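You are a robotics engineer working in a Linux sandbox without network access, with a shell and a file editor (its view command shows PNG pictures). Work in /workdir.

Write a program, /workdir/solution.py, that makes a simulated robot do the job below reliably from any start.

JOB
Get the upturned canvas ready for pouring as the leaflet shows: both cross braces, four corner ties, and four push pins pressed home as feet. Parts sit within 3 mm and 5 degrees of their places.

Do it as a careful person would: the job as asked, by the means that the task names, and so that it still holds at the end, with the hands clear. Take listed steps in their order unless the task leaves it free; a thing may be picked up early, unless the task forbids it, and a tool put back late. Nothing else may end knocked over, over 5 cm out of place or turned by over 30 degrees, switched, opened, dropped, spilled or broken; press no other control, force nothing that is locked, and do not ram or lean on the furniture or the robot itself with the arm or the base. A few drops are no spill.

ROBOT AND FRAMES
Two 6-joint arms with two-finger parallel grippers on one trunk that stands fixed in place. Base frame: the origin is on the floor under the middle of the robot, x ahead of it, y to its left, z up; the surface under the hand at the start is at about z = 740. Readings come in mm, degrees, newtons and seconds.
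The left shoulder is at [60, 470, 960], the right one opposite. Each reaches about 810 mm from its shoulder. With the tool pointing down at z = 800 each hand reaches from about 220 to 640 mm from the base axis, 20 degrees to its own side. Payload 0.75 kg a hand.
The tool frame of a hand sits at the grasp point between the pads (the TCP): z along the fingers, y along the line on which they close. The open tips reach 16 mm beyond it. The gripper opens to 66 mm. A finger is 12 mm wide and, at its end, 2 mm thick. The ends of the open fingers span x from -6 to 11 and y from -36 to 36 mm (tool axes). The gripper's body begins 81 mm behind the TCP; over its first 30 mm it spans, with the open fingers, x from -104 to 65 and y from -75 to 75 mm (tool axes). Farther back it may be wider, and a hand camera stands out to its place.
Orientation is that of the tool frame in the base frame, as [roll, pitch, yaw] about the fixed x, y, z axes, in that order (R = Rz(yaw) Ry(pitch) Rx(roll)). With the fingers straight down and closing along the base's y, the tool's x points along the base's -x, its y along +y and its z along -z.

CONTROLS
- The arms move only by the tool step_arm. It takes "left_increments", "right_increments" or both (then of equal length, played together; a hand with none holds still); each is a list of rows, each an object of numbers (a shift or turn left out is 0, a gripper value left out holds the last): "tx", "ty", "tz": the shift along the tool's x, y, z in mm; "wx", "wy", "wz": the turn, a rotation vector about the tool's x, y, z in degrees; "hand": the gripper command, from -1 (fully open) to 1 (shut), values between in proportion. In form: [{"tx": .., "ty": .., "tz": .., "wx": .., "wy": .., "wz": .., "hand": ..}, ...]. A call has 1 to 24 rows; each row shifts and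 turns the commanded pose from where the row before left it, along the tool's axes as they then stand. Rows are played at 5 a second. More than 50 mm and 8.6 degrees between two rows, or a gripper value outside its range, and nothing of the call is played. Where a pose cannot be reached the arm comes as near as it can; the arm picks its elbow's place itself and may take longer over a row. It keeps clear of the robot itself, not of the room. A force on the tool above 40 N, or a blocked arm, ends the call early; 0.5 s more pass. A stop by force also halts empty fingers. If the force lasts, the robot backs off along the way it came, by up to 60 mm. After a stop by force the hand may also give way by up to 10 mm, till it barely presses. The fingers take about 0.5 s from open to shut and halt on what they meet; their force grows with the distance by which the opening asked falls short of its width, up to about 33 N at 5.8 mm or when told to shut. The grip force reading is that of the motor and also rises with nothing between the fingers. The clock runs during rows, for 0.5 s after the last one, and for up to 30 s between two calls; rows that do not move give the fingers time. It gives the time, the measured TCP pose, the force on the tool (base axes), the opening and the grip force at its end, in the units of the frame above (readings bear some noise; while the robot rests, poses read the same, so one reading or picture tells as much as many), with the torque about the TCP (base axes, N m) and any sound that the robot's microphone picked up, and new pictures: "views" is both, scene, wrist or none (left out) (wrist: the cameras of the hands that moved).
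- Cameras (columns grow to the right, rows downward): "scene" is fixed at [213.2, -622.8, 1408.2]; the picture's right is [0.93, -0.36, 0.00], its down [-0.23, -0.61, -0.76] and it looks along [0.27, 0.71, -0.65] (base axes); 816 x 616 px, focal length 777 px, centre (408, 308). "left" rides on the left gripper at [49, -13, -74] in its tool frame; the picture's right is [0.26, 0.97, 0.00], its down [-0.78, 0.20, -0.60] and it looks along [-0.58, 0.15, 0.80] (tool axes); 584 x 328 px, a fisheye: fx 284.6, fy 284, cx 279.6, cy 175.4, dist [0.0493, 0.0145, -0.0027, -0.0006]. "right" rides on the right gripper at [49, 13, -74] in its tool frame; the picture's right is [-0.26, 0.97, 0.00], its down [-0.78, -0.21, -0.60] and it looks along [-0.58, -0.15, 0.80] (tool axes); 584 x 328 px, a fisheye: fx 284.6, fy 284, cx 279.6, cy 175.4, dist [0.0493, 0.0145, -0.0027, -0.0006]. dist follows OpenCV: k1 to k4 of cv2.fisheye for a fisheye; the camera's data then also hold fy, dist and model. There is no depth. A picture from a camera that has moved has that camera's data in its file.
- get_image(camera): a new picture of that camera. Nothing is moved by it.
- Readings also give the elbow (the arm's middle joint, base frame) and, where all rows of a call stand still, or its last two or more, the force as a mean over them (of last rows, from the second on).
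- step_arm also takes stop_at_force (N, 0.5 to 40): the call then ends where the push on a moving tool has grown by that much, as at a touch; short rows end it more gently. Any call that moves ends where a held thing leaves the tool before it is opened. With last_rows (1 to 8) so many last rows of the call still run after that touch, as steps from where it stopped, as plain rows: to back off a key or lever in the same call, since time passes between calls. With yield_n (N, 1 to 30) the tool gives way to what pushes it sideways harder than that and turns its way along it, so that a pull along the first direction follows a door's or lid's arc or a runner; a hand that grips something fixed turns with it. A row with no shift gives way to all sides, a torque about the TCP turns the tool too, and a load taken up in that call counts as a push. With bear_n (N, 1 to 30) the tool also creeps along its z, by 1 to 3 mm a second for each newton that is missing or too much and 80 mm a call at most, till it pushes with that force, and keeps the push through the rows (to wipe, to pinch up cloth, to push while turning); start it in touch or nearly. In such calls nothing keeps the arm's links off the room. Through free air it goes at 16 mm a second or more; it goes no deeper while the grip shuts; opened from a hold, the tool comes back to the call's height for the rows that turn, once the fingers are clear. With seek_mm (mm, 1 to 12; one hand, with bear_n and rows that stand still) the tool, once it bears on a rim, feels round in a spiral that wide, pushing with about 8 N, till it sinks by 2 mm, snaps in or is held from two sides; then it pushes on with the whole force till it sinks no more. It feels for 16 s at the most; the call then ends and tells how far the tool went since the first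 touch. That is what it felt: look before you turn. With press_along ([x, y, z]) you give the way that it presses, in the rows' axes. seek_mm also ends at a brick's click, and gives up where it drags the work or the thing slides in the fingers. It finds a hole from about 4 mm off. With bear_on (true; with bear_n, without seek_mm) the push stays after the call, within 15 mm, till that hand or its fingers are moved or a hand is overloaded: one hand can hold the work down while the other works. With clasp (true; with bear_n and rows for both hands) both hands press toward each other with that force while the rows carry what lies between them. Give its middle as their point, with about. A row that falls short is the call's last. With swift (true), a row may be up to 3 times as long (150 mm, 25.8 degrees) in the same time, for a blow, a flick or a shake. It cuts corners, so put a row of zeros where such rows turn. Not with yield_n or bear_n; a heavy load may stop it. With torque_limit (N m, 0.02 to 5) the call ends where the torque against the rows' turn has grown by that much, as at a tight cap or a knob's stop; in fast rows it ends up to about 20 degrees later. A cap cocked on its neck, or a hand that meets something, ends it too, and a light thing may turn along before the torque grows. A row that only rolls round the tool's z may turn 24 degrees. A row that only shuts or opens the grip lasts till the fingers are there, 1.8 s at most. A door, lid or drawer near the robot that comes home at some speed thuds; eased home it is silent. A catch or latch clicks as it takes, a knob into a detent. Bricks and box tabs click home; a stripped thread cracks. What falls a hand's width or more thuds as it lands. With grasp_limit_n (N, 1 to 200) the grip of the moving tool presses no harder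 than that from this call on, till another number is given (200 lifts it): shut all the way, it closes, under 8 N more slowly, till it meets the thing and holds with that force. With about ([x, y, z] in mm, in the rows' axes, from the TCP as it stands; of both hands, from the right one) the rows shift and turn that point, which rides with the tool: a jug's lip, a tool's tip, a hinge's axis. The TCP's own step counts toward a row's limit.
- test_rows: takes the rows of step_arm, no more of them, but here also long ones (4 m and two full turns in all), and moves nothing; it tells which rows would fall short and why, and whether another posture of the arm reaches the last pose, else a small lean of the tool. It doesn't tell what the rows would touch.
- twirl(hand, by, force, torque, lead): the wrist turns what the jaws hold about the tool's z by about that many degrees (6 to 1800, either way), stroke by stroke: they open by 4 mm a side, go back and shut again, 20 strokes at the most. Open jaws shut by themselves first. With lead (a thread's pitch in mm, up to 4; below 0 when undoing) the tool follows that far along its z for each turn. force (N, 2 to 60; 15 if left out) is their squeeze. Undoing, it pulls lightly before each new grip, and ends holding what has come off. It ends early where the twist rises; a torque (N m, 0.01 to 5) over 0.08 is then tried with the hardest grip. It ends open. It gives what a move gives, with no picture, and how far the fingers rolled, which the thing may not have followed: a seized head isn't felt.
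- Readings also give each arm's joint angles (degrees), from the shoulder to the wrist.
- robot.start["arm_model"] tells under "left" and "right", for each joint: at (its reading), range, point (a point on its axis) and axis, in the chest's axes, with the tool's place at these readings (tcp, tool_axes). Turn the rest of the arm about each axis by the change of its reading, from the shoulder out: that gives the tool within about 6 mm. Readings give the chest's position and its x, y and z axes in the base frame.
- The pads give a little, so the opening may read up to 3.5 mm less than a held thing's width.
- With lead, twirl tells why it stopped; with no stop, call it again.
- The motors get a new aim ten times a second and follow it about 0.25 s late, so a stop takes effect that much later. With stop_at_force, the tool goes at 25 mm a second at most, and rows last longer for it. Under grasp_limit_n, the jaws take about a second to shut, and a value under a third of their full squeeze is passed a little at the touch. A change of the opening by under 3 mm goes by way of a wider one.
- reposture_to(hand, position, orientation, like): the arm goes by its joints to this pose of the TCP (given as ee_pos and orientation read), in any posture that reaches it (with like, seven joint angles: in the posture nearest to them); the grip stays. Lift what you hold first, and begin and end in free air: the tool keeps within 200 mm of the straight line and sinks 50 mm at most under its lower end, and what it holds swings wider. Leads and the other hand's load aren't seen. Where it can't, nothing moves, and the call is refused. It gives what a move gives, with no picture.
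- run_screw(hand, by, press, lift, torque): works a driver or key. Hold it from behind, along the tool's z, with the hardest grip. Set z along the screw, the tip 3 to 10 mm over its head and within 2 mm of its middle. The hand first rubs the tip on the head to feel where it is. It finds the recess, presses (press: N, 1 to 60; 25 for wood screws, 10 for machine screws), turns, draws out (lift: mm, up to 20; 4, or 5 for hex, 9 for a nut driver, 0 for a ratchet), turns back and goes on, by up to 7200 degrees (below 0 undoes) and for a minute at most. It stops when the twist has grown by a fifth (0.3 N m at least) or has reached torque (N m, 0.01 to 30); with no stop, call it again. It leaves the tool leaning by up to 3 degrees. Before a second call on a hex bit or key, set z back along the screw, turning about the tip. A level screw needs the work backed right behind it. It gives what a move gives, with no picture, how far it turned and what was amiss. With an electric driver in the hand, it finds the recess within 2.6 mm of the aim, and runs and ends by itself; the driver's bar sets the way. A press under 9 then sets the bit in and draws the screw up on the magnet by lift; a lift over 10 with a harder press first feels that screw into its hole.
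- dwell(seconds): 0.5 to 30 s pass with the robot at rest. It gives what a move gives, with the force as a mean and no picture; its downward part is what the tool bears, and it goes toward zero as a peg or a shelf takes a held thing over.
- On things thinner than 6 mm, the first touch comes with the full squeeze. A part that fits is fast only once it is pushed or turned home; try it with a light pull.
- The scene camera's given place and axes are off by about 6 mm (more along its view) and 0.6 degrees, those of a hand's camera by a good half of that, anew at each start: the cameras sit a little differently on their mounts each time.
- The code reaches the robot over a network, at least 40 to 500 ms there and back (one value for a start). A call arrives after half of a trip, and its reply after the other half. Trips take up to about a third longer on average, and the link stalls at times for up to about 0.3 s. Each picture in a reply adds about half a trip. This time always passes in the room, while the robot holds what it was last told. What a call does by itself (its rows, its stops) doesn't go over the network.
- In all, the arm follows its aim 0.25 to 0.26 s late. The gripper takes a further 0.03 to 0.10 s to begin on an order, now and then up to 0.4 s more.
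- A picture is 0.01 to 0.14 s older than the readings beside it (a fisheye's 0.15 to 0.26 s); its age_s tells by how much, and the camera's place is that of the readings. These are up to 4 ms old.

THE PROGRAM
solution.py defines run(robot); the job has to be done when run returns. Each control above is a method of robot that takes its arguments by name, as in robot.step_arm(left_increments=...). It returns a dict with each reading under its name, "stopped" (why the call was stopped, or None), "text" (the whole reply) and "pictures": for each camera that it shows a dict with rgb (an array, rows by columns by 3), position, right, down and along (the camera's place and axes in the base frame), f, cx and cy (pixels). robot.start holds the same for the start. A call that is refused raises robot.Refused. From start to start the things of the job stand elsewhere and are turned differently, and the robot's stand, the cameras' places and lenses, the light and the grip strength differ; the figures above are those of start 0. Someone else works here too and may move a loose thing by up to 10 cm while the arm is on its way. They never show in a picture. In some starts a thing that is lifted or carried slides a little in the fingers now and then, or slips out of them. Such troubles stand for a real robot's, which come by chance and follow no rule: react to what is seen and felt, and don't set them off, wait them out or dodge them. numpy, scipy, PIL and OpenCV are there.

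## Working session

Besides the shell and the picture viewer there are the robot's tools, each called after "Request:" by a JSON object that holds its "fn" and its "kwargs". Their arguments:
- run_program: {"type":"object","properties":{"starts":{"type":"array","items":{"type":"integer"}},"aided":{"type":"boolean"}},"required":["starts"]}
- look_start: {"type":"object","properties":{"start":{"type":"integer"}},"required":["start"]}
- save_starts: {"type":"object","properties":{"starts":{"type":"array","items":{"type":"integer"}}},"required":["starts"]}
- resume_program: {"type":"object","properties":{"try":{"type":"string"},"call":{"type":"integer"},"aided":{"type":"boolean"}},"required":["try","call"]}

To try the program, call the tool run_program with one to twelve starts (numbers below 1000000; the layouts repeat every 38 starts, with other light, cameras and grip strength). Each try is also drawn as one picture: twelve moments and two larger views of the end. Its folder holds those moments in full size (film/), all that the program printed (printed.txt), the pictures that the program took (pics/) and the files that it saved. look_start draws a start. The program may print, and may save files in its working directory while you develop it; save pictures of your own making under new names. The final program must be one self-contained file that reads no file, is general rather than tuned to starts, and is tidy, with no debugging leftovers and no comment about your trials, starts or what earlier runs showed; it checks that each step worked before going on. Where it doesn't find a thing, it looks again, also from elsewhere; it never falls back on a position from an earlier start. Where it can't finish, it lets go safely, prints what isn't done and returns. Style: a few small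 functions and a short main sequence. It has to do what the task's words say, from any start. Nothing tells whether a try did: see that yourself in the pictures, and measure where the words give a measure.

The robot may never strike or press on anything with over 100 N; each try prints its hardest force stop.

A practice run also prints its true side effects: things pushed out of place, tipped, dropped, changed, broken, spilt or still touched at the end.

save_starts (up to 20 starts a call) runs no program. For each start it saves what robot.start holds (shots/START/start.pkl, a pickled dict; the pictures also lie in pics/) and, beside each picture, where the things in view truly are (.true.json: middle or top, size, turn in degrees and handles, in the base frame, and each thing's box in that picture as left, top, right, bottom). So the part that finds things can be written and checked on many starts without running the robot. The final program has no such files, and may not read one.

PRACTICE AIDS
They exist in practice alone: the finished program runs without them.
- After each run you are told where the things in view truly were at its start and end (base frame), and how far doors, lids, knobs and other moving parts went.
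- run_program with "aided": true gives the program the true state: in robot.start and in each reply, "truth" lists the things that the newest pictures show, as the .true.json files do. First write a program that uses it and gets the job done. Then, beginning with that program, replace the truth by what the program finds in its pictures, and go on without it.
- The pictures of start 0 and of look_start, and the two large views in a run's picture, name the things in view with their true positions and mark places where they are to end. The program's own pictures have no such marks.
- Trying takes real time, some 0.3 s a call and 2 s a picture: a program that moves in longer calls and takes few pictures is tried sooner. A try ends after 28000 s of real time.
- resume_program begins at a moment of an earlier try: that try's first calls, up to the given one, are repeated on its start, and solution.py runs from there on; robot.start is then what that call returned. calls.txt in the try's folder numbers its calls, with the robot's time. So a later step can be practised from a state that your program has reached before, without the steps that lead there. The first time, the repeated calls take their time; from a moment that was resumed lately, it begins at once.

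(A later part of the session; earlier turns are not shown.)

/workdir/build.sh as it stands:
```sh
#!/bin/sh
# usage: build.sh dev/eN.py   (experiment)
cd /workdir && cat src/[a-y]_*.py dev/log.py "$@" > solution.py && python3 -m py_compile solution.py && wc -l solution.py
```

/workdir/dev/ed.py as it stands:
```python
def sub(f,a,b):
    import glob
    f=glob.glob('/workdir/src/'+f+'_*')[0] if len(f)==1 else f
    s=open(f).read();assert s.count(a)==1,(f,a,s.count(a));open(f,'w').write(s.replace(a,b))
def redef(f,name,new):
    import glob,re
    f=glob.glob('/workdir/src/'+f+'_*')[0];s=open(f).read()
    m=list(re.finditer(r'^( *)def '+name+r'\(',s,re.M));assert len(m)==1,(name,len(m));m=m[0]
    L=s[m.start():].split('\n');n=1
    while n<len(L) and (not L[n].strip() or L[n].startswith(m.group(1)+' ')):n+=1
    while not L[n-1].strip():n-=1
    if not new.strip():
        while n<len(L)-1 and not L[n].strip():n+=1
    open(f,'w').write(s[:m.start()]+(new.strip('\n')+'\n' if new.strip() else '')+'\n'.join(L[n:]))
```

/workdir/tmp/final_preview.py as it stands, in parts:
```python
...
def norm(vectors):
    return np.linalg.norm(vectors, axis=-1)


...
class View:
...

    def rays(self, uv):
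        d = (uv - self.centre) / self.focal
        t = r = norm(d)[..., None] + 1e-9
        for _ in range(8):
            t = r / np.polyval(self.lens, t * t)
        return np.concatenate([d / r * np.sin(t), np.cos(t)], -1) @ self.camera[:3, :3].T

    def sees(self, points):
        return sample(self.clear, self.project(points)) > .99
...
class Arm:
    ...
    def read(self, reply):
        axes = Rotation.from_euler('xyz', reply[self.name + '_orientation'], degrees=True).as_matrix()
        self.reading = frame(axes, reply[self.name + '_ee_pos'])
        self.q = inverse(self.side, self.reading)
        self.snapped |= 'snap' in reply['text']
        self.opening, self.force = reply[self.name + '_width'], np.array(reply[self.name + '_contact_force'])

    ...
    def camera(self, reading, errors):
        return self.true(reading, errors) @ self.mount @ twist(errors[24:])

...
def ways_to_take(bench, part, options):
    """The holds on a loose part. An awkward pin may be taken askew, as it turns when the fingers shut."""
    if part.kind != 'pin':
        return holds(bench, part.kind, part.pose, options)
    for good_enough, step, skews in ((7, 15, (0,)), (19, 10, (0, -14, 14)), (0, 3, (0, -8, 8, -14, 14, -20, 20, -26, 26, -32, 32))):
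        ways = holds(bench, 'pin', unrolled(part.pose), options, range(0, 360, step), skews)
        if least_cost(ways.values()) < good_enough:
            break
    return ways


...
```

```bash
cd /workdir; sed -n 60,92p src/c_parts.py; cat src/f_cal.py; cat > dev/unused.py <<'P'
import ast,sys,collections
src=open(sys.argv[1]).read();T=ast.parse(src)
loads=collections.Counter(n.id for n in ast.walk(T) if isinstance(n,ast.Name) and isinstance(n.ctx,ast.Load))
attrs=collections.Counter(n.attr for n in ast.walk(T) if isinstance(n,ast.Attribute) and isinstance(n.ctx,ast.Load))
for n in T.body:
    names=[]
    if isinstance(n,(ast.FunctionDef,ast.ClassDef)):names=[n.name]
    elif isinstance(n,ast.Assign):names=[x.id for t in n.targets for x in ast.walk(t) if isinstance(x,ast.Name)]
    elif isinstance(n,(ast.Import,ast.ImportFrom)):names=[a.asname or a.name for a in n.names]
    for x in names:
        if not loads[x]:print('unused global',x)
    if isinstance(n,ast.ClassDef):
        for m in n.body:
            if isinstance(m,ast.FunctionDef) and not attrs[m.name] and not m.name.startswith('__'):print('unused method',n.name,m.name)
for n in ast.walk(T):
    if isinstance(n,ast.Attribute) and isinstance(n.ctx,ast.Store) and not attrs[n.attr]:print('unused attr',n.attr)
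    if isinstance(n,ast.FunctionDef):
        L={x.id for x in ast.walk(n) if isinstance(x,ast.Name) and isinstance(x.ctx,ast.Load)}
        S={x.id for x in ast.walk(n) if isinstance(x,ast.Name) and isinstance(x.ctx,ast.Store)}|{a.arg for a in n.args.args}
        for x in S-L-{'_','self'}:print('unused local',n.name,x)
        if n.end_lineno-n.lineno>28:print('long',n.name,n.end_lineno-n.lineno)
print(max(len(l) for l in src.split('\n')),sum(len(l)>130 for l in src.split('\n')))
P
python3 dev/unused.py tmp/final_preview.py
```

```text
def fit_pin(views, guess, spread, reaches):
    """Find a pin's outline by its colour, then place it finely by its contrast."""
    rough = fit_edges(views, functools.partial(pin_edges, YELLOWER), guess, spread, reaches)
    fine = fit_edges(views, functools.partial(pin_edges, ANY), rough.pose, np.multiply(spread, .6), (2, 2))
    return fine if rough.share > .3 else rough


def pin_pose(centre, azimuth, tilt):
    return frame(rot('z', azimuth) @ rot('y', tilt), centre)


def unrolled(pose):
    """The same pin, with its y axis level."""
    return pin_pose(pose[:3, 3], np.degrees(np.arctan2(pose[1, 2], pose[0, 2])), angle(pose[:3, 2], UP))


def needle_sign(view, pose):
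    """How much a thin ridge stands out where the needle would be."""
    across = unit(np.cross(pose[:3, 2], pose[:3, 3] - view.camera[:3, 3]))
    axis = apply(pose, np.outer(np.arange(-21, -15, .5), UP))
    uv = view.project(axis[:, None] + np.arange(-4, 4.1, .25)[:, None] * across)
    usable = (sample(view.clear, uv) > .99).all(1)
    if angle(pose[:3, 2], view.camera[:3, 3] - axis[-1]) < 90:
        usable &= (sample(view.red, uv) < .2).all(1)
    if usable.sum() < 4:
        return 0
    strip = np.log(sample(view.light, uv)[usable])
    left, middle, right = strip[:, :-14], strip[:, 7:-7], strip[:, 14:]
    ridge = middle - np.clip(middle, np.minimum(left, right), np.maximum(left, right))
    return np.median(abs(ridge), 0).max()

# ---------------------------------------------------------------- calibrating the arms on the canvas

# Tool attitudes for calibration: lean away from the shoulder, lean sideways, roll, camera's distance.
CALIBRATION_VIEWS = [(0, 0, 0, 270), (20, 20, -50, 200), (25, 0, -110, 240), (40, -10, -155, 190), (15, -25, -40, 180),
                     (10, 25, 30, 190), (25, -15, 80, 170), (40, 10, 150, 210), (15, 0, 0, 150)]


def solve_errors(arms, shots, canvas):
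    """Fit the arms' errors and the canvas's place to the shots. Gives that place and the worst misfit."""
    def unpack(x):
        return flat(x[0], x[1], FRAME_TOP, x[2]), dict(zip(arms, x[3:].reshape(len(arms), -1) * ERROR_SPREAD))

    def misfits(x):
        place, errors = unpack(x)
        return np.concatenate([weight @ untwist(inv(seen) @ inv(arm.camera(reading, errors[arm])) @ place)
                               for arm, reading, seen, weight, _ in shots] + [x[3:]])

    first = np.concatenate([canvas[:2, 3], [yaw_of(canvas)]] + [arm.errors / ERROR_SPREAD for arm in arms])
    result = least_squares(misfits, first, max_nfev=4, x_scale=100.)
    canvas, errors = unpack(result.x)
    for arm in arms:
        arm.errors = errors[arm]
    return canvas, np.abs(result.fun).max()


def past_parts(view, parts):
    return view.without([box_corners(part.pose @ shift(x), np.array(HALF_SIZE[part.kind]) / [4, 1, 1])
                         for part in parts for x in np.linspace(-.75, .75, 4) * HALF_SIZE[part.kind][0]], 1)


def search_canvas(view, near, fitted=()):
    """The canvas in a picture, close to a pose or else anywhere round it; None if it isn't there."""
    for span, yaws in ((48, (-5, 0, 5)), (160, range(-42, 43, 6))):
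        fits = []
        for rough in [spot_canvas(view, near @ shift(z=dz), span, yaws) for dz in (0, -15, 15)]:
            bare = past_parts(view, [Part(slot.kind, rough @ slot.pose) for slot in fitted])
            fits.append(fit_canvas(bare, rough, [20] * 3 + [6] * 3, (20, 12, 12, 8, 6, 4, 3, 2, 2)))
        fit = max(fits, key=lambda fit: fit.matched)
        dbg('calshot', fit.matched, fit.share, untwist(fit.pose))
        if fit.matched > 180 and fit.share > .75:
            return fit
    return None


def calibrate(bench):
    """Look at the canvas from many sides, to place it and to learn the arms' errors. Gives the views."""
    canvas, shots, worst = shift(z=FRAME_TOP) @ GRID_CENTRE @ shift(-25, -60), [], np.inf
    for arm in bench.arms:
        arm.errors = 0 * arm.errors
    for arm, attitude in itertools.product(bench.arms, CALIBRATION_VIEWS + bench.variation() * np.array([0, 5, 12, 20])):
        pose = aimed(bench, arm, canvas[:3, 3], *attitude, floor=FRAME_TOP + 90)
        if strain(arm, pose) == np.inf:
            dbg('skip', attitude, arm.joints(pose))
            continue
        travel(bench, arm, pose, rest=1)
        view = arm.look(margin=12)
        fit = search_canvas(view, canvas)
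        if fit:
            noise = np.linalg.inv(fit.information) * 4 + np.diag(np.square([.4] * 3 + [.12] * 3))
            shots.append((arm, arm.reading, inv(view.camera) @ fit.pose, np.linalg.cholesky(np.linalg.inv(noise)).T, view))
            canvas, worst = solve_errors(bench.arms, shots, canvas)
    dbg('cal', untwist(canvas), worst, len(shots))
    if worst > 6 or min(sum(shot[0] is arm for shot in shots) for arm in bench.arms) < 5:
        raise Trouble('the canvas was not seen well enough')
    for arm, reading, _, _, view in shots:
        view.camera = arm.camera(reading, arm.errors)
    bench.canvas = canvas
    return [shot[-1] for shot in shots]


unused method View rays
unused global run
132 1
```

```bash
cd /workdir/dev; python3 - <<'P'
from ed import *
sub('b','''    def rays(self, uv):
        d = (uv - self.centre) / self.focal
        t = r = norm(d)[..., None] + 1e-9
        for _ in range(8):
            t = r / np.polyval(self.lens, t * t)
        return np.concatenate([d / r * np.sin(t), np.cos(t)], -1) @ self.camera[:3, :3].T

''','')
sub('h','''    for good_enough, step, skews in ((7, 15, (0,)), (19, 10, (0, -14, 14)), (0, 3, (0, -8, 8, -14, 14, -20, 20, -26, 26, -32, 32))):
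''','''    all_skews = (0, -8, 8, -14, 14, -20, 20, -26, 26, -32, 32)
    for good_enough, step, skews in ((7, 15, (0,)), (19, 10, (0, -14, 14)), (0, 3, all_skews)):
''')
P
cd ..; ./build.sh; cp -r src old/src_042
```

```text
1781 solution.py
```

Request:
{"fn": "run_program", "kwargs": {"starts": [102,103,104,105,106,107,108,109,110,111,112,113]}}

```text
start 102: the program ran to its end; ended at 1115 s after 637 calls; force stops 0; side effects: none; picture: runs/042_start102/film.png
truly, at the start (base frame, mm): upturned canvas middle [485.0, -48.0, 759.0], turned -90.0 degrees; cross brace middle [485.0, 98.0, 751.0], turned 180.0 degrees; cross brace middle [485.0, 146.0, 751.0], turned 180.0 degrees; corner tie middle [381.0, -229.0, 750.0], turned -102.0 degrees; corner tie middle [451.0, -261.0, 750.0], turned 95.0 degrees; corner tie middle [511.0, -246.0, 750.0], turned -89.0 degrees; corner tie middle [583.0, -228.0, 750.0], turned 103.0 degrees; red push pin middle [407.0, 196.0, 767.0], turned 90.0 degrees; red push pin middle [333.0, 190.0, 749.0], turned 49.0 degrees; red push pin middle [579.0, 333.0, 749.0], turned 82.0 degrees; red push pin middle [337.0, 108.0, 749.0], turned -63.0 degrees; prep board middle [485.0, -48.0, 748.0], turned -90.0 degrees; purple t-shirt middle [449.0, -447.0, 761.0], its own corners (two of the hem, then the upper outer ends) [[406.0, -455.0, 745.0], [392.0, -428.0, 742.0], [435.0, -492.0, 741.0], [392.0, -374.0, 741.0]], the middle of its top edge [488.0, -458.0, 746.0], 27% lying open; yellow t-shirt middle [462.0, 330.0, 763.0], its own corners (two of the hem, then the upper outer ends) [[371.0, 339.0, 742.0], [420.0, 261.0, 755.0], [487.0, 229.0, 751.0], [460.0, 437.0, 741.0]], the middle of its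 top edge [553.0, 266.0, 754.0], 24% lying open; leaflet middle [737.0, -21.0, 873.0], turned -90.0 degrees
truly, at the end (base frame, mm): upturned canvas middle [489.0, -48.0, 759.0], turned -91.0 degrees; cross brace middle [489.0, -48.0, 760.0], turned 89.0 degrees; cross brace middle [489.0, -48.0, 760.0], turned 179.0 degrees; corner tie middle [422.0, -113.0, 769.0], turned -46.0 degrees; corner tie middle [553.0, -115.0, 769.0], turned 44.0 degrees; corner tie middle [424.0, 19.0, 769.0], turned 44.0 degrees; corner tie middle [555.0, 17.0, 769.0], turned -46.0 degrees; red push pin middle [582.0, 43.0, 775.0], turned 2.0 degrees; red push pin middle [396.0, -138.0, 775.0], turned -92.0 degrees; red push pin middle [399.0, 46.0, 775.0], turned -84.0 degrees; red push pin middle [579.0, -141.0, 775.0], turned 101.0 degrees; teal paint jar middle [400.0, -650.0, 772.0], turned -100.0 degrees; purple t-shirt middle [449.0, -447.0, 761.0], its own corners (two of the hem, then the upper outer ends) [[406.0, -455.0, 745.0], [392.0, -428.0, 742.0], [435.0, -492.0, 741.0], [392.0, -374.0, 741.0]], the middle of its top edge [488.0, -458.0, 746.0], 27% lying open; gold paint jar middle [385.0, -735.0, 772.0], turned -83.0 degrees; yellow t-shirt middle [462.0, 330.0, 763.0], its own corners (two of the hem, then the upper outer ends) [[371.0, 339.0, 742.0], [420.0, 261.0, 755.0], [487.0, 229.0, 751.0], [460.0, 437.0, 741.0]], the middle of its top edge [553.0, 266.0, 754.0], 24% lying open; pink paint jar middle [475.0, -715.0, 772.0], turned -87.0 degrees
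Both braces, four ties and four pins are in place.

start 103: the program ran to its end; ended at 1666 s after 853 calls; force stops 0; side effects: none; picture: runs/042_start103/film.png
truly, at the start (base frame, mm): upturned canvas middle [502.0, -51.0, 759.0], turned -82.0 degrees; cross brace middle [485.0, 98.0, 751.0], turned 180.0 degrees; cross brace middle [485.0, 146.0, 751.0], turned 180.0 degrees; corner tie middle [377.0, -303.0, 750.0], turned -178.0 degrees; corner tie middle [459.0, -246.0, 750.0], turned -92.0 degrees; corner tie middle [511.0, -246.0, 750.0], turned -89.0 degrees; corner tie middle [563.0, -246.0, 750.0], turned -94.0 degrees; red push pin middle [331.0, 218.0, 749.0], turned 16.0 degrees; red push pin middle [676.0, 228.0, 749.0], turned -105.0 degrees; red push pin middle [359.0, 113.0, 755.0], turned -179.0 degrees; red push pin middle [604.0, 240.0, 749.0], turned -19.0 degrees; prep board middle [485.0, -48.0, 748.0], turned -90.0 degrees; purple t-shirt middle [449.0, -447.0, 761.0], its own corners (two of the hem, then the upper outer ends) [[406.0, -455.0, 745.0], [392.0, -428.0, 742.0], [435.0, -492.0, 741.0], [392.0, -374.0, 741.0]], the middle of its top edge [488.0, -458.0, 746.0], 27% lying open; yellow t-shirt middle [462.0, 330.0, 763.0], its own corners (two of the hem, then the upper outer ends) [[371.0, 339.0, 742.0], [420.0, 261.0, 755.0], [487.0, 229.0, 751.0], [460.0, 437.0, 741.0]], the middle of its top edge [553.0, 266.0, 754.0], 24% lying open; leaflet middle [744.0, -50.0, 873.0], turned -89.0 degrees
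truly, at the end (base frame, mm): upturned canvas middle [503.0, -51.0, 759.0], turned -83.0 degrees; cross brace middle [503.0, -51.0, 760.0], turned 97.0 degrees; cross brace middle [503.0, -51.0, 760.0], turned -173.0 degrees; corner tie middle [446.0, -125.0, 769.0], turned -38.0 degrees; corner tie middle [577.0, -109.0, 769.0], turned -128.0 degrees; corner tie middle [429.0, 6.0, 769.0], turned -128.0 degrees; corner tie middle [561.0, 22.0, 769.0], turned 142.0 degrees; red push pin middle [583.0, 52.0, 775.0], turned -55.0 degrees; red push pin middle [423.0, -154.0, 775.0], turned -50.0 degrees; red push pin middle [606.0, -131.0, 775.0], turned 37.0 degrees; red push pin middle [400.0, 29.0, 775.0], turned -3.0 degrees; teal paint jar middle [400.0, -650.0, 772.0], turned -100.0 degrees; purple t-shirt middle [449.0, -447.0, 761.0], its own corners (two of the hem, then the upper outer ends) [[406.0, -455.0, 745.0], [392.0, -428.0, 742.0], [435.0, -492.0, 741.0], [392.0, -374.0, 741.0]], the middle of its top edge [488.0, -458.0, 746.0], 27% lying open; gold paint jar middle [385.0, -735.0, 772.0], turned -83.0 degrees; yellow t-shirt middle [462.0, 330.0, 763.0], its own corners (two of the hem, then the upper outer ends) [[371.0, 339.0, 742.0], [420.0, 261.0, 755.0], [487.0, 229.0, 751.0], [460.0, 437.0, 741.0]], the middle of its top edge [553.0, 266.0, 754.0], 24% lying open; pink paint jar middle [475.0, -715.0, 772.0], turned -87.0 degrees
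Both braces, four ties and four pins are in place.

start 104: the program ran to its end; ended at 1283 s after 637 calls; force stops 0; side effects: none; picture: runs/042_start104/film.png
truly, at the start (base frame, mm): upturned canvas middle [435.0, 2.0, 759.0], turned -90.0 degrees; cross brace middle [435.0, 148.0, 751.0], turned -180.0 degrees; cross brace middle [435.0, 196.0, 751.0], turned -180.0 degrees; corner tie middle [325.0, -191.0, 750.0], turned 148.0 degrees; corner tie middle [409.0, -196.0, 750.0], turned -92.0 degrees; corner tie middle [461.0, -196.0, 750.0], turned -89.0 degrees; corner tie middle [513.0, -196.0, 750.0], turned -94.0 degrees; red push pin middle [264.0, 28.0, 749.0], turned -10.0 degrees; red push pin middle [287.0, 239.0, 749.0], turned -78.0 degrees; red push pin middle [577.0, 228.0, 757.0], turned -63.0 degrees; red push pin middle [623.0, 298.0, 749.0], turned -92.0 degrees; yellow t-shirt middle [412.0, 380.0, 763.0], its own corners (two of the hem, then the upper outer ends) [[321.0, 389.0, 742.0], [370.0, 311.0, 755.0], [437.0, 279.0, 751.0], [410.0, 487.0, 741.0]], the middle of its top edge [503.0, 316.0, 754.0], 24% lying open; prep board middle [435.0, 2.0, 748.0], turned -90.0 degrees; leaflet middle [686.0, 26.0, 873.0], turned -90.0 degrees
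truly, at the end (base frame, mm): upturned canvas middle [435.0, 2.0, 759.0], turned -90.0 degrees; cross brace middle [435.0, 2.0, 760.0], turned 90.0 degrees; cross brace middle [435.0, 2.0, 760.0], turned 0.0 degrees; corner tie middle [369.0, -63.0, 769.0], turned -45.0 degrees; corner tie middle [369.0, 69.0, 769.0], turned 45.0 degrees; corner tie middle [501.0, 68.0, 769.0], turned -45.0 degrees; corner tie middle [500.0, -64.0, 769.0], turned -135.0 degrees; red push pin middle [343.0, 95.0, 775.0], turned 159.0 degrees; red push pin middle [527.0, 94.0, 775.0], turned -83.0 degrees; red push pin middle [342.0, -89.0, 775.0], turned -145.0 degrees; teal paint jar middle [350.0, -600.0, 772.0], turned -100.0 degrees; purple t-shirt middle [399.0, -397.0, 761.0], its own corners (two of the hem, then the upper outer ends) [[356.0, -405.0, 745.0], [342.0, -378.0, 742.0], [385.0, -442.0, 741.0], [342.0, -324.0, 741.0]], the middle of its top edge [438.0, -408.0, 746.0], 27% lying open; gold paint jar middle [335.0, -685.0, 772.0], turned -83.0 degrees; yellow t-shirt middle [412.0, 380.0, 763.0], its own corners (two of the hem, then the upper outer ends) [[321.0, 389.0, 742.0], [370.0, 311.0, 755.0], [437.0, 279.0, 751.0], [410.0, 487.0, 741.0]], the middle of its top edge [503.0, 316.0, 754.0], 24% lying open; pink paint jar middle [425.0, -665.0, 772.0], turned -87.0 degrees; shipping label middle [570.0, -620.0, 815.0], turned -90.0 degrees
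truly, parts that move: brown carton left bottom flap turns from 90 (shut) to 0 (open) degrees: 0 at the start, 0 to 0 on the way, 0 at the end
Both braces, four ties and four pins are in place.

start 105: the program ran to its end; ended at 1601 s after 812 calls; force stops 0; side effects: none; picture: runs/042_start105/film.png
truly, at the start (base frame, mm): upturned canvas middle [385.0, -48.0, 759.0], turned -90.0 degrees; cross brace middle [385.0, 98.0, 751.0], turned -180.0 degrees; cross brace middle [385.0, 146.0, 751.0], turned -180.0 degrees; corner tie middle [294.0, -229.0, 750.0], turned 57.0 degrees; corner tie middle [359.0, -246.0, 750.0], turned -92.0 degrees; corner tie middle [411.0, -246.0, 750.0], turned -89.0 degrees; corner tie middle [500.0, -247.0, 750.0], turned 121.0 degrees; red push pin middle [260.0, 194.0, 755.0], turned -1.0 degrees; red push pin middle [583.0, 257.0, 749.0], turned 56.0 degrees; red push pin middle [537.0, 106.0, 749.0], turned 1.0 degrees; red push pin middle [519.0, 270.0, 749.0], turned -80.0 degrees; prep board middle [385.0, -48.0, 748.0], turned -90.0 degrees; yellow t-shirt middle [362.0, 330.0, 763.0], its own corners (two of the hem, then the upper outer ends) [[271.0, 339.0, 742.0], [320.0, 261.0, 755.0], [387.0, 229.0, 751.0], [360.0, 437.0, 741.0]], the middle of its top edge [453.0, 266.0, 754.0], 24% lying open; leaflet middle [643.0, -48.0, 873.0], turned -90.0 degrees; purple t-shirt middle [349.0, -447.0, 761.0], its own corners (two of the hem, then the upper outer ends) [[306.0, -455.0, 745.0], [292.0, -428.0, 742.0], [335.0, -492.0, 741.0], [292.0, -374.0, 741.0]], the middle of its top edge [388.0, -458.0, 746.0], 27% lying open
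truly, at the end (base frame, mm): upturned canvas middle [386.0, -50.0, 759.0], turned -90.0 degrees; cross brace middle [386.0, -50.0, 760.0], turned 90.0 degrees; cross brace middle [386.0, -50.0, 760.0], turned 180.0 degrees; corner tie middle [320.0, -116.0, 769.0], turned -45.0 degrees; corner tie middle [452.0, 15.0, 769.0], turned 135.0 degrees; corner tie middle [320.0, 16.0, 769.0], turned 45.0 degrees; corner tie middle [452.0, -116.0, 769.0], turned -135.0 degrees; red push pin middle [293.0, -142.0, 775.0], turned 107.0 degrees; red push pin middle [294.0, 42.0, 775.0], turned -148.0 degrees; red push pin middle [478.0, 42.0, 775.0], turned -153.0 degrees; purple t-shirt middle [349.0, -447.0, 761.0], its own corners (two of the hem, then the upper outer ends) [[306.0, -455.0, 745.0], [292.0, -428.0, 742.0], [335.0, -492.0, 741.0], [292.0, -374.0, 741.0]], the middle of its top edge [388.0, -458.0, 746.0], 27% lying open; teal paint jar middle [300.0, -650.0, 772.0], turned -100.0 degrees; yellow t-shirt middle [362.0, 330.0, 763.0], its own corners (two of the hem, then the upper outer ends) [[271.0, 339.0, 742.0], [320.0, 261.0, 755.0], [387.0, 229.0, 751.0], [360.0, 437.0, 741.0]], the middle of its top edge [453.0, 266.0, 754.0], 24% lying open; pink paint jar middle [375.0, -715.0, 772.0], turned -87.0 degrees; gold paint jar middle [285.0, -735.0, 772.0], turned -83.0 degrees; shipping label middle [520.0, -670.0, 815.0], turned -90.0 degrees
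Both braces, four ties and four pins are in place.

start 106: the program ran to its end; ended at 2443 s after 1041 calls; force stops 0; side effects: none; picture: runs/042_start106/film.png
truly, at the start (base frame, mm): upturned canvas middle [435.0, -48.0, 759.0], turned -90.0 degrees; cross brace middle [435.0, 98.0, 751.0], turned -180.0 degrees; cross brace middle [435.0, 146.0, 751.0], turned -180.0 degrees; corner tie middle [323.0, -275.0, 750.0], turned -43.0 degrees; corner tie middle [409.0, -246.0, 750.0], turned -92.0 degrees; corner tie middle [461.0, -246.0, 750.0], turned -89.0 degrees; corner tie middle [513.0, -246.0, 750.0], turned -94.0 degrees; red push pin middle [648.0, 264.0, 749.0], turned 35.0 degrees; red push pin middle [643.0, 209.0, 749.0], turned -107.0 degrees; red push pin middle [579.0, 114.0, 752.0], turned -85.0 degrees; red push pin middle [533.0, 287.0, 749.0], turned 30.0 degrees; prep board middle [435.0, -48.0, 748.0], turned -90.0 degrees; purple t-shirt middle [399.0, -447.0, 761.0], its own corners (two of the hem, then the upper outer ends) [[356.0, -455.0, 745.0], [342.0, -428.0, 742.0], [385.0, -492.0, 741.0], [342.0, -374.0, 741.0]], the middle of its top edge [438.0, -458.0, 746.0], 27% lying open
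truly, at the end (base frame, mm): upturned canvas middle [435.0, -46.0, 759.0], turned -90.0 degrees; cross brace middle [435.0, -46.0, 760.0], turned 90.0 degrees; cross brace middle [435.0, -46.0, 760.0], turned -180.0 degrees; corner tie middle [501.0, -112.0, 769.0], turned -135.0 degrees; corner tie middle [369.0, 20.0, 769.0], turned 45.0 degrees; corner tie middle [370.0, -112.0, 769.0], turned 135.0 degrees; corner tie middle [501.0, 20.0, 769.0], turned 135.0 degrees; red push pin middle [527.0, 46.0, 775.0], turned -116.0 degrees; red push pin middle [343.0, -138.0, 775.0], turned -41.0 degrees; red push pin middle [528.0, -138.0, 775.0], turned 45.0 degrees; red push pin middle [343.0, 46.0, 775.0], turned -125.0 degrees; purple t-shirt middle [399.0, -447.0, 761.0], its own corners (two of the hem, then the upper outer ends) [[356.0, -455.0, 745.0], [342.0, -428.0, 742.0], [385.0, -492.0, 741.0], [342.0, -374.0, 741.0]], the middle of its top edge [438.0, -458.0, 746.0], 27% lying open; teal paint jar middle [350.0, -650.0, 772.0], turned -100.0 degrees; gold paint jar middle [335.0, -735.0, 772.0], turned -83.0 degrees; yellow t-shirt middle [412.0, 330.0, 763.0], its own corners (two of the hem, then the upper outer ends) [[321.0, 339.0, 742.0], [370.0, 261.0, 755.0], [437.0, 229.0, 751.0], [410.0, 437.0, 741.0]], the middle of its top edge [503.0, 266.0, 754.0], 24% lying open; pink paint jar middle [425.0, -715.0, 772.0], turned -87.0 degrees
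Both braces, four ties and four pins are in place.

start 107: the program ran to its end; ended at 2298 s after 1212 calls; force stops 0; side effects: prep pin4 on the floor; picture: runs/042_start107/film.png
truly, at the start (base frame, mm): upturned canvas middle [435.0, 2.0, 759.0], turned -90.0 degrees; cross brace middle [435.0, 148.0, 751.0], turned 180.0 degrees; cross brace middle [435.0, 196.0, 751.0], turned 180.0 degrees; corner tie middle [357.0, -196.0, 750.0], turned -87.0 degrees; corner tie middle [291.0, -109.0, 748.0], turned 88.0 degrees; corner tie middle [438.0, -165.0, 750.0], turned -9.0 degrees; corner tie middle [513.0, -196.0, 750.0], turned -94.0 degrees; red push pin middle [506.0, 248.0, 767.0], turned 153.0 degrees; red push pin middle [606.0, 212.0, 749.0], turned 109.0 degrees; red push pin middle [587.0, 138.0, 749.0], turned -12.0 degrees; red push pin middle [551.0, 241.0, 755.0], turned 21.0 degrees; yellow t-shirt middle [412.0, 380.0, 763.0], its own corners (two of the hem, then the upper outer ends) [[321.0, 389.0, 742.0], [370.0, 311.0, 755.0], [437.0, 279.0, 751.0], [410.0, 487.0, 741.0]], the middle of its top edge [503.0, 316.0, 754.0], 24% lying open; prep board middle [435.0, 2.0, 748.0], turned -90.0 degrees; leaflet middle [694.0, -7.0, 873.0], turned -90.0 degrees
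truly, at the end (base frame, mm): upturned canvas middle [444.0, 14.0, 759.0], turned -88.0 degrees; cross brace middle [444.0, 14.0, 760.0], turned 92.0 degrees; cross brace middle [444.0, 14.0, 760.0], turned -178.0 degrees; corner tie middle [512.0, -50.0, 769.0], turned 47.0 degrees; corner tie middle [380.0, -54.0, 769.0], turned -43.0 degrees; corner tie middle [508.0, 81.0, 769.0], turned -43.0 degrees; corner tie middle [376.0, 78.0, 769.0], turned -134.0 degrees; red push pin middle [534.0, 108.0, 775.0], turned 13.0 degrees; red push pin middle [349.0, 103.0, 775.0], turned -95.0 degrees; red push pin middle [539.0, -76.0, 775.0], turned -59.0 degrees; red push pin middle [277.0, 205.0, 9.0], turned 59.0 degrees; teal paint jar middle [350.0, -600.0, 772.0], turned -100.0 degrees; purple t-shirt middle [399.0, -397.0, 761.0], its own corners (two of the hem, then the upper outer ends) [[356.0, -405.0, 745.0], [342.0, -378.0, 742.0], [385.0, -442.0, 741.0], [342.0, -324.0, 741.0]], the middle of its top edge [438.0, -408.0, 746.0], 27% lying open; gold paint jar middle [335.0, -685.0, 772.0], turned -83.0 degrees; yellow t-shirt middle [412.0, 380.0, 763.0], its own corners (two of the hem, then the upper outer ends) [[321.0, 389.0, 742.0], [370.0, 311.0, 755.0], [437.0, 279.0, 751.0], [410.0, 487.0, 741.0]], the middle of its top edge [503.0, 316.0, 754.0], 24% lying open; pink paint jar middle [425.0, -665.0, 772.0], turned -87.0 degrees
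Not fitted: pin
What went wrong: the pin is not in its place; the canvas is no longer where it was seen; the pin is no longer where it was seen; no pin can be found

start 108: the program ran to its end; ended at 1337 s after 622 calls; force stops 0; side effects: none; picture: runs/042_start108/film.png
truly, at the start (base frame, mm): upturned canvas middle [435.0, 2.0, 759.0], turned -90.0 degrees; cross brace middle [435.0, 148.0, 751.0], turned -180.0 degrees; cross brace middle [435.0, 196.0, 751.0], turned -180.0 degrees; corner tie middle [567.0, -191.0, 750.0], turned -83.0 degrees; corner tie middle [362.0, -170.0, 750.0], turned 134.0 degrees; corner tie middle [461.0, -196.0, 750.0], turned -89.0 degrees; corner tie middle [513.0, -196.0, 750.0], turned -94.0 degrees; red push pin middle [310.0, 116.0, 755.0], turned -176.0 degrees; red push pin middle [600.0, 272.0, 749.0], turned 131.0 degrees; red push pin middle [519.0, 241.0, 767.0], turned 114.0 degrees; red push pin middle [325.0, 238.0, 758.0], turned -29.0 degrees; yellow t-shirt middle [411.0, 380.0, 763.0], its own corners (two of the hem, then the upper outer ends) [[321.0, 389.0, 742.0], [370.0, 311.0, 755.0], [437.0, 279.0, 751.0], [410.0, 487.0, 741.0]], the middle of its top edge [503.0, 316.0, 754.0], 24% lying open; prep board middle [435.0, 2.0, 748.0], turned -90.0 degrees; purple t-shirt middle [400.0, -397.0, 761.0], its own corners (two of the hem, then the upper outer ends) [[357.0, -405.0, 745.0], [342.0, -378.0, 742.0], [386.0, -442.0, 741.0], [342.0, -323.0, 741.0]], the middle of its top edge [438.0, -408.0, 746.0], 27% lying open; leaflet middle [693.0, 2.0, 873.0], turned -90.0 degrees
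truly, at the end (base frame, mm): upturned canvas middle [440.0, 5.0, 759.0], turned -90.0 degrees; cross brace middle [440.0, 5.0, 760.0], turned 90.0 degrees; cross brace middle [440.0, 5.0, 760.0], turned 180.0 degrees; corner tie middle [374.0, -61.0, 769.0], turned -45.0 degrees; corner tie middle [507.0, 70.0, 769.0], turned -45.0 degrees; corner tie middle [506.0, -61.0, 769.0], turned 45.0 degrees; corner tie middle [375.0, 71.0, 769.0], turned -135.0 degrees; red push pin middle [348.0, -87.0, 775.0], turned 97.0 degrees; red push pin middle [532.0, -87.0, 775.0], turned 58.0 degrees; red push pin middle [533.0, 96.0, 775.0], turned -7.0 degrees; red push pin middle [349.0, 97.0, 775.0], turned 15.0 degrees; teal paint jar middle [350.0, -600.0, 772.0], turned -100.0 degrees; purple t-shirt middle [400.0, -397.0, 761.0], its own corners (two of the hem, then the upper outer ends) [[357.0, -405.0, 745.0], [342.0, -378.0, 742.0], [386.0, -442.0, 741.0], [342.0, -323.0, 741.0]], the middle of its top edge [438.0, -408.0, 746.0], 27% lying open; gold paint jar middle [335.0, -685.0, 772.0], turned -83.0 degrees; yellow t-shirt middle [412.0, 380.0, 763.0], its own corners (two of the hem, then the upper outer ends) [[321.0, 389.0, 742.0], [369.0, 311.0, 755.0], [437.0, 280.0, 751.0], [410.0, 487.0, 741.0]], the middle of its top edge [503.0, 316.0, 754.0], 24% lying open; pink paint jar middle [425.0, -665.0, 772.0], turned -87.0 degrees
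truly, parts that move: brown carton left wall turns from 90 (shut) to 0 (open) degrees: 2 at the start, 2 to 2 on the way, 2 at the end
Both braces, four ties and four pins are in place.

start 109: the program ran to its end; ended at 1684 s after 761 calls; force stops 0; side effects: none; picture: runs/042_start109/film.png
truly, at the start (base frame, mm): upturned canvas middle [435.0, 2.0, 759.0], turned -90.0 degrees; cross brace middle [411.0, 161.0, 751.0], turned 0.0 degrees; cross brace middle [435.0, 196.0, 751.0], turned 180.0 degrees; corner tie middle [357.0, -196.0, 750.0], turned -87.0 degrees; corner tie middle [409.0, -196.0, 750.0], turned -92.0 degrees; corner tie middle [461.0, -196.0, 750.0], turned -89.0 degrees; corner tie middle [531.0, -192.0, 750.0], turned -67.0 degrees; red push pin middle [288.0, 183.0, 749.0], turned 110.0 degrees; red push pin middle [409.0, 246.0, 767.0], turned 90.0 degrees; red push pin middle [324.0, 240.0, 758.0], turned -25.0 degrees; red push pin middle [586.0, 123.0, 753.0], turned -73.0 degrees; prep board middle [435.0, 2.0, 748.0], turned -90.0 degrees; yellow t-shirt middle [412.0, 380.0, 763.0], its own corners (two of the hem, then the upper outer ends) [[321.0, 389.0, 742.0], [370.0, 311.0, 755.0], [437.0, 279.0, 751.0], [410.0, 487.0, 741.0]], the middle of its top edge [503.0, 316.0, 754.0], 24% lying open; leaflet middle [693.0, 2.0, 873.0], turned -90.0 degrees
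truly, at the end (base frame, mm): upturned canvas middle [439.0, 4.0, 759.0], turned -91.0 degrees; cross brace middle [438.0, 3.0, 760.0], turned -91.0 degrees; cross brace middle [439.0, 3.0, 760.0], turned -1.0 degrees; corner tie middle [373.0, 71.0, 769.0], turned 44.0 degrees; corner tie middle [503.0, -64.0, 769.0], turned 44.0 degrees; corner tie middle [372.0, -62.0, 769.0], turned -46.0 degrees; corner tie middle [506.0, 68.0, 769.0], turned -46.0 degrees; red push pin middle [345.0, -87.0, 775.0], turned -75.0 degrees; red push pin middle [532.0, 94.0, 775.0], turned -75.0 degrees; teal paint jar middle [350.0, -600.0, 772.0], turned -100.0 degrees; purple t-shirt middle [399.0, -397.0, 761.0], its own corners (two of the hem, then the upper outer ends) [[356.0, -405.0, 745.0], [342.0, -378.0, 742.0], [385.0, -442.0, 741.0], [342.0, -324.0, 741.0]], the middle of its top edge [438.0, -408.0, 746.0], 27% lying open; gold paint jar middle [335.0, -685.0, 772.0], turned -83.0 degrees; yellow t-shirt middle [412.0, 380.0, 763.0], its own corners (two of the hem, then the upper outer ends) [[321.0, 389.0, 742.0], [370.0, 311.0, 755.0], [437.0, 279.0, 751.0], [410.0, 487.0, 741.0]], the middle of its top edge [503.0, 316.0, 754.0], 24% lying open; pink paint jar middle [425.0, -665.0, 772.0], turned -87.0 degrees; shipping label middle [570.0, -620.0, 815.0], turned -90.0 degrees; label feeder middle [596.0, -620.0, 777.0], turned -90.0 degrees
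truly, parts that move: brown carton left wall turns from 90 (shut) to 0 (open) degrees: 2 at the start, 2 to 2 on the way, 2 at the end
Both braces, four ties and four pins are in place.

start 110: the program ran to its end; ended at 934 s after 544 calls; force stops 0; side effects: none; picture: runs/042_start110/film.png
truly, at the start (base frame, mm): upturned canvas middle [435.0, 102.0, 759.0], turned -90.0 degrees; cross brace middle [435.0, 248.0, 751.0], turned 180.0 degrees; cross brace middle [435.0, 296.0, 751.0], turned 180.0 degrees; corner tie middle [357.0, -96.0, 750.0], turned -87.0 degrees; corner tie middle [409.0, -96.0, 750.0], turned -92.0 degrees; corner tie middle [461.0, -96.0, 750.0], turned -89.0 degrees; corner tie middle [513.0, -96.0, 750.0], turned -94.0 degrees; red push pin middle [612.0, 467.0, 749.0], turned -81.0 degrees; red push pin middle [277.0, 243.0, 749.0], turned 131.0 degrees; red push pin middle [281.0, 329.0, 749.0], turned -12.0 degrees; red push pin middle [562.0, 132.0, 759.0], turned -65.0 degrees; purple t-shirt middle [399.0, -297.0, 761.0], its own corners (two of the hem, then the upper outer ends) [[356.0, -305.0, 745.0], [342.0, -278.0, 742.0], [385.0, -342.0, 741.0], [342.0, -224.0, 741.0]], the middle of its top edge [438.0, -308.0, 746.0], 27% lying open; prep board middle [435.0, 102.0, 748.0], turned -90.0 degrees; yellow t-shirt middle [412.0, 480.0, 763.0], its own corners (two of the hem, then the upper outer ends) [[321.0, 489.0, 742.0], [370.0, 411.0, 755.0], [437.0, 379.0, 751.0], [410.0, 587.0, 741.0]], the middle of its top edge [503.0, 416.0, 754.0], 24% lying open; folded teal t-shirt middle [650.0, -279.0, 770.0], turned -89.0 degrees; leaflet middle [698.0, 82.0, 873.0], turned -91.0 degrees
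truly, at the end (base frame, mm): upturned canvas middle [433.0, 100.0, 759.0], turned -90.0 degrees; cross brace middle [433.0, 100.0, 760.0], turned -90.0 degrees; cross brace middle [433.0, 100.0, 760.0], turned -180.0 degrees; corner tie middle [498.0, 166.0, 769.0], turned -45.0 degrees; corner tie middle [367.0, 165.0, 769.0], turned -135.0 degrees; corner tie middle [367.0, 34.0, 769.0], turned -44.0 degrees; corner tie middle [499.0, 34.0, 769.0], turned -135.0 degrees; red push pin middle [341.0, 8.0, 775.0], turned 160.0 degrees; red push pin middle [525.0, 8.0, 775.0], turned 45.0 degrees; red push pin middle [340.0, 192.0, 775.0], turned 71.0 degrees; red push pin middle [524.0, 192.0, 775.0], turned 173.0 degrees; teal paint jar middle [350.0, -500.0, 772.0], turned -100.0 degrees; gold paint jar middle [335.0, -585.0, 772.0], turned -83.0 degrees; pink paint jar middle [425.0, -565.0, 772.0], turned -87.0 degrees; yellow t-shirt middle [412.0, 480.0, 763.0], its own corners (two of the hem, then the upper outer ends) [[321.0, 489.0, 742.0], [370.0, 411.0, 755.0], [437.0, 379.0, 751.0], [410.0, 587.0, 741.0]], the middle of its top edge [503.0, 416.0, 754.0], 24% lying open; purple t-shirt middle [399.0, -297.0, 761.0], its own corners (two of the hem, then the upper outer ends) [[356.0, -305.0, 745.0], [342.0, -278.0, 742.0], [385.0, -342.0, 741.0], [342.0, -224.0, 741.0]], the middle of its top edge [438.0, -308.0, 746.0], 27% lying open
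truly, parts that move: brown carton left top flap turns from 90 (shut) to 0 (open) degrees: 0 at the start, 0 to 0 on the way, 0 at the end; brown carton front top flap turns from 90 (shut) to 0 (open) degrees: 0 at the start, 0 to 0 on the way, 0 at the end; brown carton left bottom flap turns from 90 (shut) to 0 (open) degrees: 0 at the start, 0 to 0 on the way, 0 at the end
Both braces, four ties and four pins are in place.

start 111: the program ran to its end; ended at 982 s after 587 calls; force stops 0; side effects: none; picture: runs/042_start111/film.png
truly, at the start (base frame, mm): upturned canvas middle [415.0, -48.0, 759.0], turned 2.0 degrees; cross brace middle [385.0, 98.0, 751.0], turned -180.0 degrees; cross brace middle [385.0, 146.0, 751.0], turned -180.0 degrees; corner tie middle [261.0, -185.0, 750.0], turned 96.0 degrees; corner tie middle [325.0, -248.0, 750.0], turned 88.0 degrees; corner tie middle [383.0, -264.0, 750.0], turned -58.0 degrees; corner tie middle [501.0, -234.0, 750.0], turned -102.0 degrees; red push pin middle [243.0, 152.0, 751.0], turned -62.0 degrees; red push pin middle [482.0, 246.0, 749.0], turned 175.0 degrees; red push pin middle [530.0, 203.0, 749.0], turned -92.0 degrees; red push pin middle [504.0, 96.0, 755.0], turned -85.0 degrees; yellow t-shirt middle [362.0, 330.0, 763.0], its own corners (two of the hem, then the upper outer ends) [[271.0, 339.0, 742.0], [320.0, 261.0, 755.0], [387.0, 229.0, 751.0], [360.0, 437.0, 741.0]], the middle of its top edge [453.0, 266.0, 754.0], 24% lying open; prep board middle [385.0, -48.0, 748.0], turned -90.0 degrees; purple t-shirt middle [350.0, -447.0, 761.0], its own corners (two of the hem, then the upper outer ends) [[307.0, -455.0, 745.0], [292.0, -428.0, 742.0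], [336.0, -492.0, 741.0], [292.0, -373.0, 741.0]], the middle of its top edge [388.0, -458.0, 746.0], 27% lying open; leaflet middle [647.0, -75.0, 873.0], turned -89.0 degrees
truly, at the end (base frame, mm): upturned canvas middle [415.0, -48.0, 759.0], turned 2.0 degrees; cross brace middle [416.0, -49.0, 760.0], turned 92.0 degrees; cross brace middle [416.0, -49.0, 760.0], turned 2.0 degrees; corner tie middle [484.0, -112.0, 769.0], turned -133.0 degrees; corner tie middle [480.0, 20.0, 769.0], turned 137.0 degrees; corner tie middle [347.0, 15.0, 769.0], turned 47.0 degrees; corner tie middle [352.0, -117.0, 769.0], turned 137.0 degrees; red push pin middle [327.0, -144.0, 775.0], turned -55.0 degrees; red push pin middle [320.0, 40.0, 775.0], turned 178.0 degrees; red push pin middle [511.0, -137.0, 775.0], turned 52.0 degrees; red push pin middle [504.0, 47.0, 775.0], turned 96.0 degrees; purple t-shirt middle [350.0, -447.0, 761.0], its own corners (two of the hem, then the upper outer ends) [[307.0, -455.0, 745.0], [292.0, -428.0, 742.0], [336.0, -492.0, 741.0], [292.0, -373.0, 741.0]], the middle of its top edge [388.0, -458.0, 746.0], 27% lying open; teal paint jar middle [300.0, -650.0, 772.0], turned -100.0 degrees; yellow t-shirt middle [362.0, 330.0, 763.0], its own corners (two of the hem, then the upper outer ends) [[271.0, 339.0, 742.0], [320.0, 261.0, 755.0], [387.0, 230.0, 751.0], [360.0, 437.0, 741.0]], the middle of its top edge [453.0, 266.0, 754.0], 24% lying open; pink paint jar middle [375.0, -715.0, 772.0], turned -87.0 degrees; gold paint jar middle [285.0, -735.0, 772.0], turned -83.0 degrees
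Both braces, four ties and four pins are in place.

start 112: the program ran to its end; ended at 1847 s after 825 calls; force stops 0; side effects: none; picture: runs/042_start112/film.png
truly, at the start (base frame, mm): upturned canvas middle [435.0, -48.0, 759.0], turned -90.0 degrees; cross brace middle [490.0, 94.0, 751.0], turned 1.0 degrees; cross brace middle [435.0, 146.0, 751.0], turned -180.0 degrees; corner tie middle [357.0, -246.0, 750.0], turned -87.0 degrees; corner tie middle [409.0, -246.0, 750.0], turned -92.0 degrees; corner tie middle [461.0, -246.0, 750.0], turned -89.0 degrees; corner tie middle [513.0, -246.0, 750.0], turned -94.0 degrees; red push pin middle [387.0, 107.0, 755.0], turned -41.0 degrees; red push pin middle [259.0, -121.0, 749.0], turned -143.0 degrees; red push pin middle [594.0, 186.0, 749.0], turned 155.0 degrees; red push pin middle [524.0, 187.0, 767.0], turned 68.0 degrees; purple t-shirt middle [399.0, -447.0, 761.0], its own corners (two of the hem, then the upper outer ends) [[356.0, -455.0, 745.0], [342.0, -428.0, 742.0], [385.0, -492.0, 741.0], [342.0, -374.0, 741.0]], the middle of its top edge [438.0, -458.0, 746.0], 27% lying open; prep board middle [435.0, -48.0, 748.0], turned -90.0 degrees; yellow t-shirt middle [412.0, 330.0, 763.0], its own corners (two of the hem, then the upper outer ends) [[321.0, 339.0, 742.0], [370.0, 261.0, 755.0], [437.0, 229.0, 751.0], [410.0, 437.0, 741.0]], the middle of its top edge [503.0, 266.0, 754.0], 24% lying open; folded teal t-shirt middle [650.0, -429.0, 770.0], turned -89.0 degrees; folded teal t-shirt middle [656.0, -424.0, 750.0], turned -91.0 degrees
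truly, at the end (base frame, mm): upturned canvas middle [435.0, -62.0, 759.0], turned -92.0 degrees; cross brace middle [435.0, -62.0, 760.0], turned -92.0 degrees; cross brace middle [435.0, -62.0, 760.0], turned 178.0 degrees; corner tie middle [372.0, 7.0, 769.0], turned 43.0 degrees; corner tie middle [498.0, -130.0, 769.0], turned -137.0 degrees; corner tie middle [503.0, 2.0, 769.0], turned 133.0 degrees; corner tie middle [367.0, -125.0, 769.0], turned 133.0 degrees; red push pin middle [347.0, 34.0, 775.0], turned -115.0 degrees; red push pin middle [339.0, -150.0, 775.0], turned 24.0 degrees; red push pin middle [523.0, -157.0, 775.0], turned -70.0 degrees; purple t-shirt middle [399.0, -447.0, 761.0], its own corners (two of the hem, then the upper outer ends) [[356.0, -455.0, 745.0], [342.0, -428.0, 742.0], [385.0, -492.0, 741.0], [342.0, -374.0, 741.0]], the middle of its top edge [438.0, -458.0, 746.0], 27% lying open; teal paint jar middle [350.0, -650.0, 772.0], turned -100.0 degrees; gold paint jar middle [335.0, -735.0, 772.0], turned -83.0 degrees; yellow t-shirt middle [412.0, 330.0, 763.0], its own corners (two of the hem, then the upper outer ends) [[321.0, 339.0, 742.0], [370.0, 261.0, 755.0], [437.0, 229.0, 751.0], [410.0, 437.0, 741.0]], the middle of its top edge [503.0, 266.0, 754.0], 24% lying open; pink paint jar middle [425.0, -715.0, 772.0], turned -87.0 degrees; shipping label middle [570.0, -670.0, 815.0], turned -90.0 degrees
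Both braces, four ties and four pins are in place.

start 113: the program ran to its end; ended at 1199 s after 767 calls; force stops 0; side effects: none; picture: runs/042_start113/film.png
truly, at the start (base frame, mm): upturned canvas middle [485.0, -48.0, 759.0], turned -90.0 degrees; cross brace middle [485.0, 98.0, 751.0], turned -180.0 degrees; cross brace middle [485.0, 146.0, 751.0], turned -180.0 degrees; corner tie middle [384.0, -232.0, 750.0], turned -121.0 degrees; corner tie middle [459.0, -246.0, 750.0], turned -92.0 degrees; corner tie middle [511.0, -246.0, 750.0], turned -89.0 degrees; corner tie middle [563.0, -246.0, 750.0], turned -94.0 degrees; red push pin middle [358.0, 43.0, 759.0], turned -4.0 degrees; red push pin middle [459.0, 196.0, 767.0], turned 90.0 degrees; red push pin middle [659.0, 222.0, 749.0], turned 80.0 degrees; red push pin middle [622.0, 182.0, 753.0], turned -89.0 degrees; yellow t-shirt middle [462.0, 330.0, 763.0], its own corners (two of the hem, then the upper outer ends) [[371.0, 339.0, 742.0], [420.0, 261.0, 755.0], [487.0, 229.0, 751.0], [460.0, 437.0, 741.0]], the middle of its top edge [553.0, 266.0, 754.0], 24% lying open; prep board middle [485.0, -48.0, 748.0], turned -90.0 degrees; purple t-shirt middle [449.0, -447.0, 761.0], its own corners (two of the hem, then the upper outer ends) [[406.0, -455.0, 745.0], [392.0, -428.0, 742.0], [435.0, -492.0, 741.0], [392.0, -374.0, 741.0]], the middle of its top edge [488.0, -458.0, 746.0], 27% lying open
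truly, at the end (base frame, mm): upturned canvas middle [485.0, -48.0, 759.0], turned -90.0 degrees; cross brace middle [485.0, -48.0, 760.0], turned 90.0 degrees; cross brace middle [485.0, -48.0, 760.0], turned 180.0 degrees; corner tie middle [420.0, 18.0, 769.0], turned 45.0 degrees; corner tie middle [552.0, 17.0, 769.0], turned 135.0 degrees; corner tie middle [419.0, -114.0, 769.0], turned 135.0 degrees; corner tie middle [551.0, -114.0, 769.0], turned -135.0 degrees; red push pin middle [577.0, -140.0, 775.0], turned 51.0 degrees; red push pin middle [578.0, 44.0, 775.0], turned -1.0 degrees; red push pin middle [393.0, -140.0, 775.0], turned -57.0 degrees; red push pin middle [394.0, 44.0, 775.0], turned -86.0 degrees; teal paint jar middle [400.0, -650.0, 772.0], turned -100.0 degrees; purple t-shirt middle [449.0, -447.0, 761.0], its own corners (two of the hem, then the upper outer ends) [[406.0, -455.0, 745.0], [392.0, -428.0, 742.0], [435.0, -492.0, 741.0], [392.0, -374.0, 741.0]], the middle of its top edge [488.0, -458.0, 746.0], 27% lying open; gold paint jar middle [385.0, -735.0, 772.0], turned -83.0 degrees; yellow t-shirt middle [462.0, 330.0, 763.0], its own corners (two of the hem, then the upper outer ends) [[371.0, 339.0, 742.0], [420.0, 261.0, 755.0], [487.0, 229.0, 751.0], [460.0, 437.0, 741.0]], the middle of its top edge [553.0, 266.0, 754.0], 24% lying open; pink paint jar middle [475.0, -715.0, 772.0], turned -87.0 degrees
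Both braces, four ties and four pins are in place.
```

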